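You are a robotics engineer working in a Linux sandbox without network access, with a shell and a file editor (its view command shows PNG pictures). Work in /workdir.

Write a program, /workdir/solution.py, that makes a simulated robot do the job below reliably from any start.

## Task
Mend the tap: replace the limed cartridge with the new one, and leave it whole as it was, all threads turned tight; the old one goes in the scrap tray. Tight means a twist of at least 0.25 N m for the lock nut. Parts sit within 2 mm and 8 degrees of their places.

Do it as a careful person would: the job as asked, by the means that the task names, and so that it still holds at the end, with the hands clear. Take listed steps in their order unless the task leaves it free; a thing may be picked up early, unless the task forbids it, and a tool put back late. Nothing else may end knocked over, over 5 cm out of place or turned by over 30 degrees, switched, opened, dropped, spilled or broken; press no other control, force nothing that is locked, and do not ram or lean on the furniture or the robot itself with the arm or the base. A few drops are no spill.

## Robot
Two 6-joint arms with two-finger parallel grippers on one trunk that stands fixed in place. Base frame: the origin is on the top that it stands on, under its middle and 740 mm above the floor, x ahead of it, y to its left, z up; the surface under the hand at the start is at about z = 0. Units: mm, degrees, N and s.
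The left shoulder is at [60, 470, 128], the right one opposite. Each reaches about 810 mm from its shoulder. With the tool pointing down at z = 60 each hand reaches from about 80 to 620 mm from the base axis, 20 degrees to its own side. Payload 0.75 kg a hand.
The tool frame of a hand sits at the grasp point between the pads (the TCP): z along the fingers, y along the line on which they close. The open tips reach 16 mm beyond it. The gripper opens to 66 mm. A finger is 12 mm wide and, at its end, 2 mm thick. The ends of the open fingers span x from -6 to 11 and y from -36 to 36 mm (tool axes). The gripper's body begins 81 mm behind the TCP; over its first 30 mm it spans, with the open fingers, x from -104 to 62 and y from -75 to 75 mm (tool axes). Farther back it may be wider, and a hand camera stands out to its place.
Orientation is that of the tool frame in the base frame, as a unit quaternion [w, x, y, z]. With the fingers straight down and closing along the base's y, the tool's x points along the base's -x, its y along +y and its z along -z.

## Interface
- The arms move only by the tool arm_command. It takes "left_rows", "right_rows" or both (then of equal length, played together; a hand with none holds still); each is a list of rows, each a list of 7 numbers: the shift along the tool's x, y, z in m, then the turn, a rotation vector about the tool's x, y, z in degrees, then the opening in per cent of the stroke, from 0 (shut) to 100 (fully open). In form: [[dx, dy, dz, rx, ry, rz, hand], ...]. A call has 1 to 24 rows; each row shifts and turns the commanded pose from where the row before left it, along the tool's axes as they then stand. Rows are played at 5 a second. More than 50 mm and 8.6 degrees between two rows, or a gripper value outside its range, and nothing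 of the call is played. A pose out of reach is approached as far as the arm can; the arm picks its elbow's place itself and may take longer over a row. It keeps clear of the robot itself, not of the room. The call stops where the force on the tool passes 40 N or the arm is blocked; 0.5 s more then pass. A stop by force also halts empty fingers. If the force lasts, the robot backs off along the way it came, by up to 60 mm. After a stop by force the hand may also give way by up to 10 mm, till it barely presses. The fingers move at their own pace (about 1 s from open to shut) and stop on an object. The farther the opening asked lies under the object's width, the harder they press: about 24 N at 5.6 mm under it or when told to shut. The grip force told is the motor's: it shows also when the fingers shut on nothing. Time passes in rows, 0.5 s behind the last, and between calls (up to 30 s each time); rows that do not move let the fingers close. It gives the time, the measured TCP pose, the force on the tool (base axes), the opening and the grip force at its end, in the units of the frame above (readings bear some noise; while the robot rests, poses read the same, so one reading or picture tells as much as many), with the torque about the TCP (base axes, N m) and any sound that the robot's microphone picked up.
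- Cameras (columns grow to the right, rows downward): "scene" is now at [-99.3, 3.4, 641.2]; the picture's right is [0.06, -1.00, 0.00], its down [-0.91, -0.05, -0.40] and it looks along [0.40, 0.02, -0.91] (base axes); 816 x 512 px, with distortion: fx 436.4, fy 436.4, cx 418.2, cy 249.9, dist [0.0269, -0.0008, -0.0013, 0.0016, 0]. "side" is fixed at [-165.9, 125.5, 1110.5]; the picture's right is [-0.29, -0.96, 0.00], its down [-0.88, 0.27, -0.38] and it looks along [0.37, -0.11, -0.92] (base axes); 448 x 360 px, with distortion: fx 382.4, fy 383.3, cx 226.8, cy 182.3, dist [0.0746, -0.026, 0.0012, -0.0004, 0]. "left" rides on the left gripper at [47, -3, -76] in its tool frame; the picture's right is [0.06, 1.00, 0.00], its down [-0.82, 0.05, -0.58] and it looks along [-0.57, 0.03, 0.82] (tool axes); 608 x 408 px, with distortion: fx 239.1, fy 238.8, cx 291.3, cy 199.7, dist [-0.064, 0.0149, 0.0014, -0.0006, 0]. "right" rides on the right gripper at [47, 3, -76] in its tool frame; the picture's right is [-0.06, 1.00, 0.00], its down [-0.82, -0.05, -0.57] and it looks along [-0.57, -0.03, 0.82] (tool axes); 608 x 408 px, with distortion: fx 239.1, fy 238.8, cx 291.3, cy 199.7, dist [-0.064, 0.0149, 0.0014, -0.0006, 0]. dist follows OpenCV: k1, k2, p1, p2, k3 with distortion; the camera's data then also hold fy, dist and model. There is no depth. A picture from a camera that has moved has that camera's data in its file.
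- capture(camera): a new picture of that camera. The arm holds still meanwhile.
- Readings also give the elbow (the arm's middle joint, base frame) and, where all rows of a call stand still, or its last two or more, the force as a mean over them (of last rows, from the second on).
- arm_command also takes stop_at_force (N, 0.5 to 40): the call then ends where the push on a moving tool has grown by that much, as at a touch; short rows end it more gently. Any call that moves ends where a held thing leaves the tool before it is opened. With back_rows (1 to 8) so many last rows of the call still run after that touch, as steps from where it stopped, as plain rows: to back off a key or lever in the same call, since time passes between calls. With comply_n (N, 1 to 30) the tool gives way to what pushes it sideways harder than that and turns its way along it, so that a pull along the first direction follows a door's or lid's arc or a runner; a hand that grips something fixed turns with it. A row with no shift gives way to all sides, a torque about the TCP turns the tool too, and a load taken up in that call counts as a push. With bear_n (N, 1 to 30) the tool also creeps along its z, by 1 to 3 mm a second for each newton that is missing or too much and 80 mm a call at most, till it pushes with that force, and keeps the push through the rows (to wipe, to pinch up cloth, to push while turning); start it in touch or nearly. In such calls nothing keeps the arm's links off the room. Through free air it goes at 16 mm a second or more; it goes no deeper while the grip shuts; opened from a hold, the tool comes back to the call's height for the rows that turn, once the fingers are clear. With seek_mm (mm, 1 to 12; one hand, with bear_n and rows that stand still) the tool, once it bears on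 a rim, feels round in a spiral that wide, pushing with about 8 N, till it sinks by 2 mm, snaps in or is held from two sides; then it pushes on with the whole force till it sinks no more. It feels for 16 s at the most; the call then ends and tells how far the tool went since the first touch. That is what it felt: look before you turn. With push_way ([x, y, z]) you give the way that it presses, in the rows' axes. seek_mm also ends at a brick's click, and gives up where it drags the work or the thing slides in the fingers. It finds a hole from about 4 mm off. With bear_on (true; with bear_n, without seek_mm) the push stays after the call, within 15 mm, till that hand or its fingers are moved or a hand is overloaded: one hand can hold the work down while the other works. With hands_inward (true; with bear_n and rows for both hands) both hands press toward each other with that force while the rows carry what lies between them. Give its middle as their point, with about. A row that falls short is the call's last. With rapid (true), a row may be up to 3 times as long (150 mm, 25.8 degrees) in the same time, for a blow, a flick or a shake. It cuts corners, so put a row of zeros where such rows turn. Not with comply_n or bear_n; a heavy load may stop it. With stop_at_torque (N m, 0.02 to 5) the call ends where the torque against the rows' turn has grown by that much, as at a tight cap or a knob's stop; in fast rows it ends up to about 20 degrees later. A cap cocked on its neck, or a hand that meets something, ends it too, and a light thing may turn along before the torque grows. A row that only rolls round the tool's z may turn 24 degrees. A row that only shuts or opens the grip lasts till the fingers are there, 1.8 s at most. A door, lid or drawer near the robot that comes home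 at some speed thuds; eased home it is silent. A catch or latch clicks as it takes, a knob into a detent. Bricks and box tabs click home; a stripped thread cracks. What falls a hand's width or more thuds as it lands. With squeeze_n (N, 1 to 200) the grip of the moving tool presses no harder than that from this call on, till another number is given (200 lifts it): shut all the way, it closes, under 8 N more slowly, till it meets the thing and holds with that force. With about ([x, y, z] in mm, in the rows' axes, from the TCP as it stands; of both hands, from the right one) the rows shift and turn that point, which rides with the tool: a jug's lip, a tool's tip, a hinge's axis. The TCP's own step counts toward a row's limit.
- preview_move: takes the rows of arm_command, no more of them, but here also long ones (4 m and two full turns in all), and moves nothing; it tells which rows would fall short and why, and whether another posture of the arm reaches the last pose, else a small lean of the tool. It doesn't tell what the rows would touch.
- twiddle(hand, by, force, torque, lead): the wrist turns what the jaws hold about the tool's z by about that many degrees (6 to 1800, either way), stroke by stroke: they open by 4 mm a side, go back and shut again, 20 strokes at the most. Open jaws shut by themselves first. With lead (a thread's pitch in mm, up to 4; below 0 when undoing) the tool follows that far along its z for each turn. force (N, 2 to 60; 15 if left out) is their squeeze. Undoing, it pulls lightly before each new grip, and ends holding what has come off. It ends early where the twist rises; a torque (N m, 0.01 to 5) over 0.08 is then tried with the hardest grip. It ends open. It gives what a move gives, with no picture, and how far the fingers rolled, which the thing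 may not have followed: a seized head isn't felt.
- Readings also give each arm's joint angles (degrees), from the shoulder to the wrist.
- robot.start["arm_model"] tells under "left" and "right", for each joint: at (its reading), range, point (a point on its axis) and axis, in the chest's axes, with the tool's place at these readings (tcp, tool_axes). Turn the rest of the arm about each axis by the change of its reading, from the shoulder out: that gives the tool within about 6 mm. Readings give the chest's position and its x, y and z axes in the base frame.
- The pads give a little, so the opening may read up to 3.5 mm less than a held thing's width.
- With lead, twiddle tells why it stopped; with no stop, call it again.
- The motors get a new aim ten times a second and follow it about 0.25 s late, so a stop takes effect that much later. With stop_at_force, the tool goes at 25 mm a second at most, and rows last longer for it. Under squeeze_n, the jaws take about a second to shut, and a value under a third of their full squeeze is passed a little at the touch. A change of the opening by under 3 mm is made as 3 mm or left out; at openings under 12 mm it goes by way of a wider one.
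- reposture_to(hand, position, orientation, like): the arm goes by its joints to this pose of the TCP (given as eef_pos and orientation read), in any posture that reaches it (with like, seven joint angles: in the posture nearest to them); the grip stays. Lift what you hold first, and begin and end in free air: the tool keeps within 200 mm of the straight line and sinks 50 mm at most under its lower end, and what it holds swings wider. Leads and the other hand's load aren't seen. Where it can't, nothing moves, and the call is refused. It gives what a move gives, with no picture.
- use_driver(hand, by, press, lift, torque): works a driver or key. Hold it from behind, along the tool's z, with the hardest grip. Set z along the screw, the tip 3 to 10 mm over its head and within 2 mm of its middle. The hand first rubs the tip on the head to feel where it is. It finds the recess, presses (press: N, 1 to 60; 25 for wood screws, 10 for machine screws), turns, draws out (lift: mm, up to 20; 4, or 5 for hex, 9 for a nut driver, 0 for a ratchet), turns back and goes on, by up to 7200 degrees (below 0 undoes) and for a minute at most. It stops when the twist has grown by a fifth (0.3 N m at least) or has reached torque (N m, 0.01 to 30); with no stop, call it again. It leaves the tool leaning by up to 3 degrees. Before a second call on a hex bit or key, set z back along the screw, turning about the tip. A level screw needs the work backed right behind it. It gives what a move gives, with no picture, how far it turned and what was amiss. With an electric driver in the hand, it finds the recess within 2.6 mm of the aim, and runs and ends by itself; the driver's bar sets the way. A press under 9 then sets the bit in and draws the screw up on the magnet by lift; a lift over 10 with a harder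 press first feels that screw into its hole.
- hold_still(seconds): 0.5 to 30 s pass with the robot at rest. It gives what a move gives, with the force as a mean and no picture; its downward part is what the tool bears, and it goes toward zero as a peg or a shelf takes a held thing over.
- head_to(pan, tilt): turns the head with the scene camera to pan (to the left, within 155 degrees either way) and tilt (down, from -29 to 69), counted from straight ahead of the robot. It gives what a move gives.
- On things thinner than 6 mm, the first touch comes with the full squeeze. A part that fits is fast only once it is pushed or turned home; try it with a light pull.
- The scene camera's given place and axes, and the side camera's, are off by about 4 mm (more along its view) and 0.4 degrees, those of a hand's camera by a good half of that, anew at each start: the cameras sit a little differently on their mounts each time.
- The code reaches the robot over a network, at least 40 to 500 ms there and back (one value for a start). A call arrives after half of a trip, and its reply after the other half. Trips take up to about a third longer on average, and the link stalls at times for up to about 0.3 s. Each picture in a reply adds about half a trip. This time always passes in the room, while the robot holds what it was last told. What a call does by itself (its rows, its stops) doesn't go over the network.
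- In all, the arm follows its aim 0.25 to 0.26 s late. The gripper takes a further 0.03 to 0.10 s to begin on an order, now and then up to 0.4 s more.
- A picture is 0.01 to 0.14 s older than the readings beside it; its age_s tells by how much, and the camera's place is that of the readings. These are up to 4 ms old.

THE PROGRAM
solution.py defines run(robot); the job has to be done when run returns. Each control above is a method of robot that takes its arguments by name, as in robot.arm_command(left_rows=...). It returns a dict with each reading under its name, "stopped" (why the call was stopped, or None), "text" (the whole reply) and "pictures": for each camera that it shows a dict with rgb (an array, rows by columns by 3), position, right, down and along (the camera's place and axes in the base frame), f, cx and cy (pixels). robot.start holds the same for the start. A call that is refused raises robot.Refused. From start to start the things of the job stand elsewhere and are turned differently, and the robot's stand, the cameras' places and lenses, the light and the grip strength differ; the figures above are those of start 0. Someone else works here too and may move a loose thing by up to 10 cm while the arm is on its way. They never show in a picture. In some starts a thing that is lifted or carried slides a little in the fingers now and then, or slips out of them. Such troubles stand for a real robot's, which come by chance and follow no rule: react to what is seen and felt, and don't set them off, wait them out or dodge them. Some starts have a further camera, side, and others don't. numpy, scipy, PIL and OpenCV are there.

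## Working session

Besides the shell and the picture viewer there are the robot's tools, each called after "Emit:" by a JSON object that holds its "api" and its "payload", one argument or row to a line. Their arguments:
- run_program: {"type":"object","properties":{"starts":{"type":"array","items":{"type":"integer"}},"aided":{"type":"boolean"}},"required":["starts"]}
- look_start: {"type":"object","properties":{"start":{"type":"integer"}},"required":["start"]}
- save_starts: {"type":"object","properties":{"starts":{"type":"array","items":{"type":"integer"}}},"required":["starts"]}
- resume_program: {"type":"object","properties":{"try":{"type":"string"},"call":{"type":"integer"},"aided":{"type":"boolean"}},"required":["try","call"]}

Start 0 reads:
time: 0.0
left_eef_pos: [265.6, 386.9, 299.9]
left_orientation: [-0.008, 0.001, 1.0, 0.004]
left_force: [-0.7, 0.2, 0.4]
left_moment: [0.03, 0.0, 0.0]
left_gripper_width: 66.0
left_grip_force: 0.1
left_joint angles: [22.1, -23.7, 0.0, 99.6, 0.0, 105.1, 21.9]
left_elbow: [-0.8, 495.0, 427.1]
right_eef_pos: [299.9, -470.3, 324.0]
right_orientation: [-0.009, -0.002, 1.0, -0.001]
right_force: [-0.4, -0.3, 0.4]
right_moment: [0.0, -0.03, -0.01]
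right_gripper_width: 66.0
right_grip_force: 0.0
right_joint angles: [0.0, -19.1, 0.0, 91.1, -0.1, 109.0, -0.3]
right_elbow: [18.0, -470.0, 431.0]
chest position: [-0.1, 0.1, 128.0]
chest axes: [[1.0, 0.0, 0.0], [0.0, 1.0, 0.0], [0.0, 0.0, 1.0]]
head pan, tilt: [3.2, 66.2]
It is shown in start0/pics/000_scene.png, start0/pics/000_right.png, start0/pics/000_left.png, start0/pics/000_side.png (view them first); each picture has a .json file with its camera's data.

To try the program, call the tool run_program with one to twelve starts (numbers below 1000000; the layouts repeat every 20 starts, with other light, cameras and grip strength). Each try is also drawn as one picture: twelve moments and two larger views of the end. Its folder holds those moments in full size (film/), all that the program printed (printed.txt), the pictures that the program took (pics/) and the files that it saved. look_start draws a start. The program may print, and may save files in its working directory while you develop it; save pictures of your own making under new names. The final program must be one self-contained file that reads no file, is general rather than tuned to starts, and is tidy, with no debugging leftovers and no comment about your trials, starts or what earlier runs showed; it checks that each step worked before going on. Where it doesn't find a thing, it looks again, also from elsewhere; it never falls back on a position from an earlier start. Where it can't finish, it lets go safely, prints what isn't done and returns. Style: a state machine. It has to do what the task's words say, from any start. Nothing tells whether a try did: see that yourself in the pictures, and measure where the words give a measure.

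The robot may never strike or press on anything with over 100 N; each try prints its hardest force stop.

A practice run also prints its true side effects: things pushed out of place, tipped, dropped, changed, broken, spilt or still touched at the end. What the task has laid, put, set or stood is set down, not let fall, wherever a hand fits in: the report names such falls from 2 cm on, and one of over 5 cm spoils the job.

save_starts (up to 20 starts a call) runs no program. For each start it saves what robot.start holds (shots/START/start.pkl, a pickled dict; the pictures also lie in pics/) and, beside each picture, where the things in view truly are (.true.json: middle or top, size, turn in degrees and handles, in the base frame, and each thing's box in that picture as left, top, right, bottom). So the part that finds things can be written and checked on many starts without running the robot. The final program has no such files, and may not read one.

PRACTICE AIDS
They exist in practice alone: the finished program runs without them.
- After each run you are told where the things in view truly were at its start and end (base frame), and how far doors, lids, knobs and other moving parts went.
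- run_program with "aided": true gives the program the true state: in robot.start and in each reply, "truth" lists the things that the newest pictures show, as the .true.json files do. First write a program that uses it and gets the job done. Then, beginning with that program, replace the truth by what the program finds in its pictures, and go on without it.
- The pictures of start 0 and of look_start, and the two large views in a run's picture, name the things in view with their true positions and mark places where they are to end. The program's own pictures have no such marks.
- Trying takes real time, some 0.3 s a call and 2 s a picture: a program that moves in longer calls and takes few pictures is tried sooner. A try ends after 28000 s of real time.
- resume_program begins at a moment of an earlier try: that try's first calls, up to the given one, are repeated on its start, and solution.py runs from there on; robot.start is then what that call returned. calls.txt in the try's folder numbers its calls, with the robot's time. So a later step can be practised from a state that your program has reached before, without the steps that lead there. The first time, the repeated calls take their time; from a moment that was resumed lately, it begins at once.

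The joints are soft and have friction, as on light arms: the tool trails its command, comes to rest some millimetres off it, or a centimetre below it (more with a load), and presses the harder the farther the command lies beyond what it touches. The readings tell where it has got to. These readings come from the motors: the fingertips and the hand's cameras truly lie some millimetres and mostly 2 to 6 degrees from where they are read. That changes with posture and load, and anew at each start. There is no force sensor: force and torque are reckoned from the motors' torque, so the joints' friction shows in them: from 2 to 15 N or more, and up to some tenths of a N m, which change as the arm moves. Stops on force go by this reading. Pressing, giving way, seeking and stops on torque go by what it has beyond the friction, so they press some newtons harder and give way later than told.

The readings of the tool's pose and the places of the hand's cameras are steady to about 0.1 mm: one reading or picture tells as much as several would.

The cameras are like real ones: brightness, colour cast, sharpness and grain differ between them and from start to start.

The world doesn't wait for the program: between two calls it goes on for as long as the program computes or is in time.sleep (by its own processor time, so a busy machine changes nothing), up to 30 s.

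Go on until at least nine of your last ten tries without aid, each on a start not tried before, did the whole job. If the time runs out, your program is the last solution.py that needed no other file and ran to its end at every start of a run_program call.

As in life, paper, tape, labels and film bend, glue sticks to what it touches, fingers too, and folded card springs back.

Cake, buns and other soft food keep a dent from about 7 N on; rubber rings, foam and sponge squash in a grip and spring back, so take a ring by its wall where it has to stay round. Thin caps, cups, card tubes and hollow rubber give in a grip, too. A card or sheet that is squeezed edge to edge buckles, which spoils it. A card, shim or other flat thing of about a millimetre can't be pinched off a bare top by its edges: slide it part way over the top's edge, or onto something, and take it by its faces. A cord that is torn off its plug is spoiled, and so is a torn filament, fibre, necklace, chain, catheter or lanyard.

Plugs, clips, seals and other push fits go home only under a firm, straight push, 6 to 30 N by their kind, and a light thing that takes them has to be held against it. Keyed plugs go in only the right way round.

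```bash
cd /workdir; ls -laR . | head -60; cat start0/pics/*.json; nproc; free -g; python3 -V
```

```text
.:
total 16
drwxr-xr-x  4 agent agent 4096 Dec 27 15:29 .
drwxr-xr-x 22 root  root  4096 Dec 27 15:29 ..
drwxr-xr-x  2 agent agent 4096 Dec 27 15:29 pics
drwxr-xr-x  3 agent agent 4096 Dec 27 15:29 start0

./pics:
total 8
drwxr-xr-x 2 agent agent 4096 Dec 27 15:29 .
drwxr-xr-x 4 agent agent 4096 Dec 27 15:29 ..

./start0:
total 12
drwxr-xr-x 3 agent agent 4096 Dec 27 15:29 .
drwxr-xr-x 4 agent agent 4096 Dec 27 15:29 ..
drwxr-xr-x 2 agent agent 4096 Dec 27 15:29 pics

./start0/pics:
total 1524
drwxr-xr-x 2 agent agent   4096 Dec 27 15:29 .
drwxr-xr-x 3 agent agent   4096 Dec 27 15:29 ..
-rw-r--r-- 1 agent agent    269 Jan  1  1970 000_left.json
-rw-r--r-- 1 agent agent 376698 Jan  1  1970 000_left.png
-rw-r--r-- 1 agent agent    276 Jan  1  1970 000_right.json
-rw-r--r-- 1 agent agent 359537 Jan  1  1970 000_right.png
-rw-r--r-- 1 agent agent    272 Jan  1  1970 000_scene.json
-rw-r--r-- 1 agent agent 509619 Jan  1  1970 000_scene.png
-rw-r--r-- 1 agent agent    276 Jan  1  1970 000_side.json
-rw-r--r-- 1 agent agent 282686 Jan  1  1970 000_side.png
{"position": [219.1, 383.7, 376.4], "right": [-0.0589, 0.9983, 0.0083], "down": [0.8253, 0.044, 0.563], "along": [0.5616, 0.04, -0.8264], "f": 239.1, "cx": 291.3, "cy": 199.7, "fy": 238.8, "dist": [-0.064, 0.0149, 0.0014, -0.0006, 0], "model": "radial", "age_s": 0.022}{"position": [254.4, -467.7, 399.9], "right": [0.0554, 0.9984, -0.0023], "down": [0.8266, -0.0446, 0.5611], "along": [0.5601, -0.0331, -0.8278], "f": 239.1, "cx": 291.3, "cy": 199.7, "fy": 238.8, "dist": [-0.064, 0.0149, 0.0014, -0.0006, 0], "model": "radial", "age_s": 0.032}{"position": [-99.3, 3.4, 641.2], "right": [0.0555, -0.9985, 0.0], "down": [-0.9135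, -0.0508, -0.4037], "along": [0.4031, 0.0224, -0.9149], "f": 436.4, "cx": 418.2, "cy": 249.9, "fy": 436.4, "dist": [0.0269, -0.0008, -0.0013, 0.0016, 0], "model": "radial", "age_s": 0.023}{"position": [-165.9, 125.5, 1110.5], "right": [-0.2899, -0.9571, 0.0], "down": [-0.8838, 0.2677, -0.3838], "along": [0.3673, -0.1112, -0.9234], "f": 382.4, "cx": 226.8, "cy": 182.3, "fy": 383.3, "dist": [0.0746, -0.026, 0.0012, -0.0004, 0], "model": "radial", "age_s": 0.086}2
               total        used        free      shared  buff/cache   available
Mem:               3           0           3           0           0           3
Swap:              0           0           0
Python 3.13.15
```

View /workdir/start0/pics/000_scene.png

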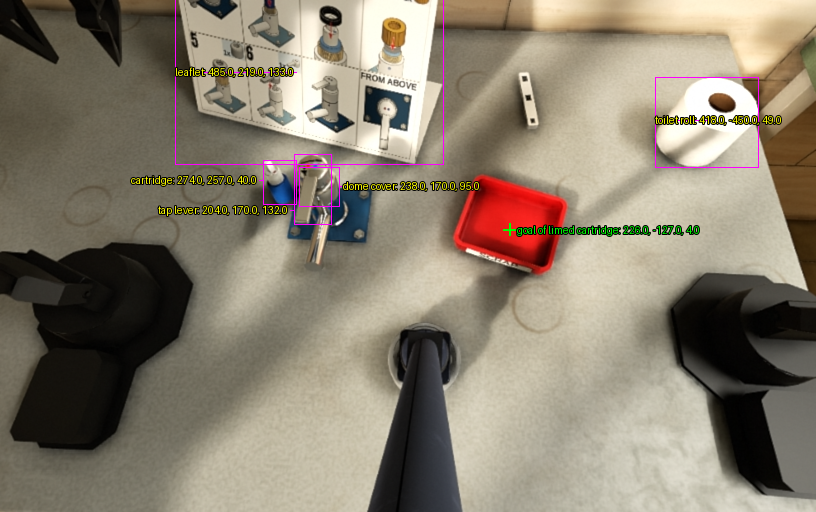

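View /workdir/start0/pics/000_right.png

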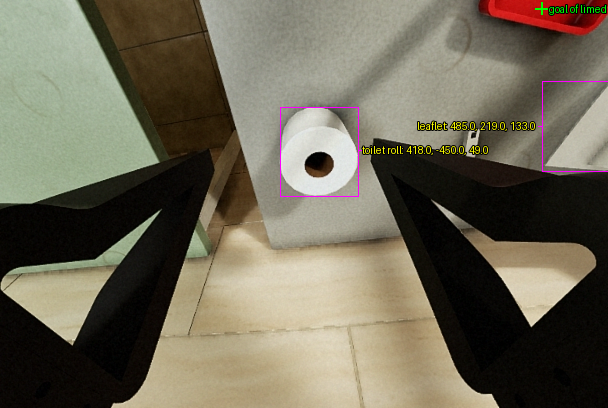

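View /workdir/start0/pics/000_left.png

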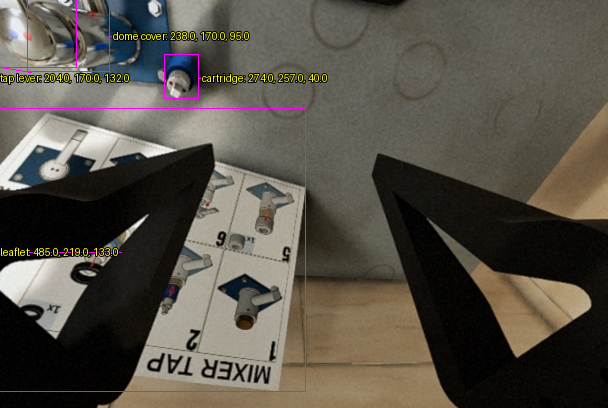

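View /workdir/start0/pics/000_side.png

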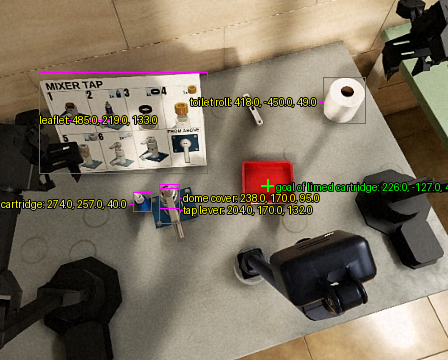

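Emit:
{"api": "save_starts", "payload": {
  "starts": [0,1,2,3,4,5,6,7,8,9,10,11,12,13,14,15,16,17,18,19]
}}

```text
shots/0: start.pkl, pics/000_scene.true.json, pics/000_right.true.json, pics/000_left.true.json, pics/000_side.true.json
shots/1: start.pkl, pics/000_scene.true.json, pics/000_right.true.json, pics/000_left.true.json, pics/000_side.true.json
shots/2: start.pkl, pics/000_scene.true.json, pics/000_right.true.json, pics/000_left.true.json, pics/000_side.true.json
shots/3: start.pkl, pics/000_scene.true.json, pics/000_right.true.json, pics/000_left.true.json, pics/000_side.true.json
shots/4: start.pkl, pics/000_scene.true.json, pics/000_right.true.json, pics/000_left.true.json, pics/000_side.true.json
shots/5: start.pkl, pics/000_scene.true.json, pics/000_right.true.json, pics/000_left.true.json, pics/000_side.true.json
shots/6: start.pkl, pics/000_scene.true.json, pics/000_right.true.json, pics/000_left.true.json, pics/000_side.true.json
shots/7: start.pkl, pics/000_scene.true.json, pics/000_right.true.json, pics/000_left.true.json, pics/000_side.true.json
shots/8: start.pkl, pics/000_scene.true.json, pics/000_right.true.json, pics/000_left.true.json, pics/000_side.true.json
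shots/9: start.pkl, pics/000_scene.true.json, pics/000_right.true.json, pics/000_left.true.json, pics/000_side.true.json
shots/10: start.pkl, pics/000_scene.true.json, pics/000_right.true.json, pics/000_left.true.json, pics/000_side.true.json
shots/11: start.pkl, pics/000_scene.true.json, pics/000_right.true.json, pics/000_left.true.json, pics/000_side.true.json
shots/12: start.pkl, pics/000_scene.true.json, pics/000_right.true.json, pics/000_left.true.json, pics/000_side.true.json
shots/13: start.pkl, pics/000_scene.true.json, pics/000_right.true.json, pics/000_left.true.json, pics/000_side.true.json
shots/14: start.pkl, pics/000_scene.true.json, pics/000_right.true.json, pics/000_left.true.json, pics/000_side.true.json
shots/15: start.pkl, pics/000_scene.true.json, pics/000_right.true.json, pics/000_left.true.json, pics/000_side.true.json
shots/16: start.pkl, pics/000_scene.true.json, pics/000_right.true.json, pics/000_left.true.json, pics/000_side.true.json
shots/17: start.pkl, pics/000_scene.true.json, pics/000_right.true.json, pics/000_left.true.json, pics/000_side.true.json
shots/18: start.pkl, pics/000_scene.true.json, pics/000_right.true.json, pics/000_left.true.json, pics/000_side.true.json
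shots/19: start.pkl, pics/000_scene.true.json, pics/000_right.true.json, pics/000_left.true.json, pics/000_side.true.json
```

```bash
cd /workdir; ls shots/0 shots/0/pics; cat shots/0/pics/000_scene.true.json; python3 -c "
import pickle
s=pickle.load(open('shots/0/start.pkl','rb'))
for k,v in s.items():
    if k=='pictures':
        for c,p in v.items(): print(c,{a:(b if a!='rgb' else b.shape) for a,b in p.items()})
    else: print(k,':',v)
"; pip list 2>/dev/null
```

```text
shots/0:
pics
start.pkl

shots/0/pics:
000_left.json
000_left.png
000_left.true.json
000_right.json
000_right.png
000_right.true.json
000_scene.json
000_scene.png
000_scene.true.json
000_side.json
000_side.png
000_side.true.json
{"time_s": 0.0, "things": [{"name": "cartridge", "centre": [274.0, 257.0, 40.0], "size": [35.0, 35.0, 80.0], "yaw": 58.0, "tilt": 19, "foot_top_z": [-5.0, 85.0], "box": [263, 160, 296, 204]}, {"name": "dome cover", "centre": [238.0, 170.0, 95.0], "size": [54.0, 54.0, 38.0], "yaw": -90.0, "tilt": 0, "foot_top_z": [76.0, 115.0], "box": [299, 167, 339, 206]}, {"name": "tap lever", "centre": [204.0, 170.0, 132.0], "size": [44.0, 111.0, 33.0], "yaw": -90.0, "tilt": 3, "foot_top_z": [112.0, 151.0], "box": [294, 154, 331, 224]}, {"name": "scrap tray", "top": [226.0, -127.0, 4.0], "size": [136.0, 116.0], "yaw": -107.0}, {"name": "toilet roll", "centre": [418.0, -450.0, 49.0], "size": [110.0, 95.0, 98.0], "yaw": -11.0, "tilt": 0, "foot_top_z": [0.0, 98.0], "box": [655, 77, 758, 167]}, {"name": "leaflet", "centre": [485.0, 219.0, 133.0], "size": [420.0, 193.0, 265.0], "yaw": -103.0, "tilt": 0, "foot_top_z": [0.0, 265.0], "box": [175, -18, 443, 164]}]}stopped : None
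text : time: 0.0
left_eef_pos: [265.6, 386.9, 299.9]
left_orientation: [-0.008, 0.001, 1.0, 0.004]
left_force: [-0.7, 0.2, 0.4]
left_moment: [0.03, 0.0, 0.0]
left_gripper_width: 66.0
left_grip_force: 0.1
left_joint angles: [22.1, -23.7, 0.0, 99.6, 0.0, 105.1, 21.9]
left_elbow: [-0.8, 495.0, 427.1]
right_eef_pos: [299.9, -470.3, 324.0]
right_orientation: [-0.009, -0.002, 1.0, -0.001]
right_force: [-0.4, -0.3, 0.4]
right_moment: [0.0, -0.03, -0.01]
right_gripper_width: 66.0
right_grip_force: 0.0
right_joint angles: [0.0, -19.1, 0.0, 91.1, -0.1, 109.0, -0.3]
right_elbow: [18.0, -470.0, 431.0]
chest position: [-0.1, 0.1, 128.0]
chest axes: [[1.0, 0.0, 0.0], [0.0, 1.0, 0.0], [0.0, 0.0, 1.0]]
head pan, tilt: [3.2, 66.2]
time : 0.0
left_eef_pos : [265.6, 386.9, 299.9]
left_orientation : [-0.008, 0.001, 1.0, 0.004]
left_force : [-0.7, 0.2, 0.4]
left_moment : [0.03, 0.0, 0.0]
left_gripper_width : 66.0
left_grip_force : 0.1
left_joint angles : [22.1, -23.7, 0.0, 99.6, 0.0, 105.1, 21.9]
left_elbow : [-0.8, 495.0, 427.1]
right_eef_pos : [299.9, -470.3, 324.0]
right_orientation : [-0.009, -0.002, 1.0, -0.001]
right_force : [-0.4, -0.3, 0.4]
right_moment : [0.0, -0.03, -0.01]
right_gripper_width : 66.0
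right_grip_force : 0.0
right_joint angles : [0.0, -19.1, 0.0, 91.1, -0.1, 109.0, -0.3]
right_elbow : [18.0, -470.0, 431.0]
chest position : [-0.1, 0.1, 128.0]
chest axes : [[1.0, 0.0, 0.0], [0.0, 1.0, 0.0], [0.0, 0.0, 1.0]]
head pan, tilt : [3.2, 66.2]
scene {'position': array([-99.3,   3.4, 641.2]), 'right': array([ 0.0555, -0.9985,  0.    ]), 'down': array([-0.9135, -0.0508, -0.4037]), 'along': array([ 0.4031,  0.0224, -0.9149]), 'f': 436.4, 'cx': 418.2, 'cy': 249.9, 'fy': 436.4, 'dist': array([ 0.0269, -0.0008, -0.0013,  0.0016,  0.    ]), 'model': 'radial', 'age_s': 0.023, 'rgb': (512, 816, 3)}
right {'position': array([ 254.4, -467.7,  399.9]), 'right': array([ 0.0554,  0.9984, -0.0023]), 'down': array([ 0.8266, -0.0446,  0.5611]), 'along': array([ 0.5601, -0.0331, -0.8278]), 'f': 239.1, 'cx': 291.3, 'cy': 199.7, 'fy': 238.8, 'dist': array([-0.064 ,  0.0149,  0.0014, -0.0006,  0.    ]), 'model': 'radial', 'age_s': 0.032, 'rgb': (408, 608, 3)}
left {'position': array([219.1, 383.7, 376.4]), 'right': array([-0.0589,  0.9983,  0.0083]), 'down': array([0.8253, 0.044 , 0.563 ]), 'along': array([ 0.5616,  0.04  , -0.8264]), 'f': 239.1, 'cx': 291.3, 'cy': 199.7, 'fy': 238.8, 'dist': array([-0.064 ,  0.0149,  0.0014, -0.0006,  0.    ]), 'model': 'radial', 'age_s': 0.022, 'rgb': (408, 608, 3)}
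side {'position': array([-165.9,  125.5, 1110.5]), 'right': array([-0.2899, -0.9571,  0.    ]), 'down': array([-0.8838,  0.2677, -0.3838]), 'along': array([ 0.3673, -0.1112, -0.9234]), 'f': 382.4, 'cx': 226.8, 'cy': 182.3, 'fy': 383.3, 'dist': array([ 0.0746, -0.026 ,  0.0012, -0.0004,  0.    ]), 'model': 'radial', 'age_s': 0.086, 'rgb': (360, 448, 3)}
arm_model : {'left': {'at': [22.07, -23.66, 0.0, 99.6, -0.05, 105.08, 21.92], 'range': [[-175.0, 175.0], [-104.0, 70.0], [0.0, 0.0], [2.0, 178.0], [-175.0, 175.0], [-105.0, 126.0], [-175.0, 175.0]], 'point': [[60.0, 470.0, -48.0], [60.0, 470.0, 0.0], [60.0, 470.0, 0.0], [-1.0, 494.7, 298.7], [178.8, 421.8, 347.3], [268.7, 385.4, 371.6], [267.0, 386.2, 266.8]], 'axis': [[0.0, 0.0, -1.0], [0.3757, 0.9267, 0.0], [0.0, 0.0, 0.0], [0.3757, 0.9267, 0.0], [-0.899, 0.3645, -0.2428], [0.3755, 0.9268, 0.0008], [0.0163, -0.0075, 0.9998]], 'slides': [False, False, False, False, False, False, False], 'tcp': [265.5, 386.9, 171.9], 'tool_axes': [[-0.9999, 0.0016, 0.0156], [0.0017, 1.0, 0.0075], [-0.0156, 0.0075, -0.9999]]}, 'right': {'at': [-0.02, -19.06, 0.0, 91.08, -0.08, 109.04, -0.3], 'range': [[-175.0, 175.0], [-104.0, 70.0], [0.0, 0.0], [2.0, 178.0], [-175.0, 175.0], [-105.0, 126.0], [-175.0, 175.0]], 'point': [[60.0, -470.0, -48.0], [60.0, -470.0, 0.0], [60.0, -470.0, 0.0], [18.3, -470.0, 303.0], [208.5, -470.0, 364.8], [303.6, -470.1, 395.7], [301.7, -470.2, 290.9]], 'axis': [[0.0, 0.0, 1.0], [0.0003, 1.0, 0.0], [0.0, 0.0, 0.0], [0.0003, 1.0, 0.0], [0.9511, -0.0003, 0.3087], [0.0007, 1.0, -0.0013], [-0.0184, -0.0013, -0.9998]], 'slides': [False, False, False, False, False, False, False], 'tcp': [300.0, -470.3, 195.9], 'tool_axes': [[-0.9998, -0.0037, 0.0176], [-0.0038, 1.0, -0.0012], [-0.0176, -0.0012, -0.9998]]}}
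```

```bash
cd /workdir; mkdir -p v; python3 -c "
import pickle,cv2,numpy as np
for g in range(0,20,10):
  ims=[]
  for i in range(g,g+10):
    s=pickle.load(open(f'shots/{i}/start.pkl','rb'))
    im=s['pictures']['scene']['rgb'][:,:,::-1].copy()
    print(i,im.shape,list(s['pictures']),s['pictures']['scene']['position'],s['pictures']['scene']['f'],s['pictures']['left']['rgb'].shape,s['pictures']['left']['f'],s['head pan, tilt'] if 'head pan, tilt' in s else '')
    im=cv2.resize(im,(612,384))
    cv2.putText(im,str(i),(5,30),0,1,(0,255,255),2)
    ims.append(im)
  ims+= [ims[0]*0]*2
  cv2.imwrite(f'v/m{g}.png',np.vstack([np.hstack(ims[r*3:r*3+3]) for r in range(4)]))
"
```

```text
0 (512, 816, 3) ['scene', 'right', 'left', 'side'] [-99.3   3.4 641.2] 436.4 (408, 608, 3) 239.1 [3.2, 66.2]
1 (512, 816, 3) ['scene', 'right', 'left', 'side'] [-101.4    2.6  642.8] 372.3 (408, 608, 3) 239.1 [2.5, 67.0]
2 (512, 816, 3) ['scene', 'right', 'left', 'side'] [-91.3   3.8 652.1] 390.2 (408, 608, 3) 239.1 [3.2, 58.6]
3 (512, 816, 3) ['scene', 'right', 'left', 'side'] [-93.8  -9.1 650. ] 416.6 (408, 608, 3) 239.1 [-7.8, 60.4]
4 (512, 816, 3) ['scene', 'right', 'left', 'side'] [-92.9  -8.  650.9] 331.4 (408, 608, 3) 239.1 [-6.8, 59.7]
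5 (512, 816, 3) ['scene', 'right', 'left', 'side'] [-109.2   24.5  641. ] 361.6 (408, 608, 3) 239.1 [25.8, 68.8]
6 (512, 816, 3) ['scene', 'right', 'left', 'side'] [-104.4   -9.7  641.1] 338.4 (408, 608, 3) 239.1 [-9.9, 68.8]
7 (512, 816, 3) ['scene', 'right', 'left', 'side'] [-98.9  36.9 654.9] 317.6 (408, 608, 3) 239.1 [31.2, 56.3]
8 (512, 816, 3) ['scene', 'right', 'left', 'side'] [-108.1  -21.9  641. ] 397.0 (408, 608, 3) 239.1 [-22.8, 68.8]
9 (512, 816, 3) ['scene', 'right', 'left', 'side'] [-97.8 -19.6 648.5] 322.2 (408, 608, 3) 239.1 [-17.4, 61.7]
10 (512, 816, 3) ['scene', 'right', 'left', 'side'] [-90.9 -13.8 653.9] 327.5 (408, 608, 3) 239.1 [-11.3, 57.1]
11 (512, 816, 3) ['scene', 'right', 'left', 'side'] [-92.2 -16.2 653.1] 386.7 (408, 608, 3) 239.1 [-13.4, 57.8]
12 (512, 816, 3) ['scene', 'right', 'left', 'side'] [-98.2  -7.4 645.8] 332.7 (408, 608, 3) 239.1 [-6.8, 64.2]
13 (512, 816, 3) ['scene', 'right', 'left', 'side'] [-106.8   38.5  649. ] 314.2 (408, 608, 3) 239.1 [35.8, 61.3]
14 (512, 816, 3) ['scene', 'right', 'left', 'side'] [-88.6  21.4 658.8] 318.6 (408, 608, 3) 239.1 [16.7, 53.3]
15 (512, 816, 3) ['scene', 'right', 'left', 'side'] [-96.6  -0.  646.7] 373.1 (408, 608, 3) 239.1 [0.0, 63.3]
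16 (512, 816, 3) ['scene', 'right', 'left', 'side'] [-93.1  -5.8 650.3] 378.7 (408, 608, 3) 239.1 [-4.9, 60.1]
17 (512, 816, 3) ['scene', 'right', 'left', 'side'] [-93.3   5.9 650.2] 312.5 (408, 608, 3) 239.1 [5.0, 60.3]
18 (512, 816, 3) ['scene', 'right', 'left', 'side'] [-84.6  13.8 661.6] 399.7 (408, 608, 3) 239.1 [10.4, 51.2]
19 (512, 816, 3) ['scene', 'right', 'left', 'side'] [-98.7 -11.4 645.9] 375.7 (408, 608, 3) 239.1 [-10.6, 64.1]
```

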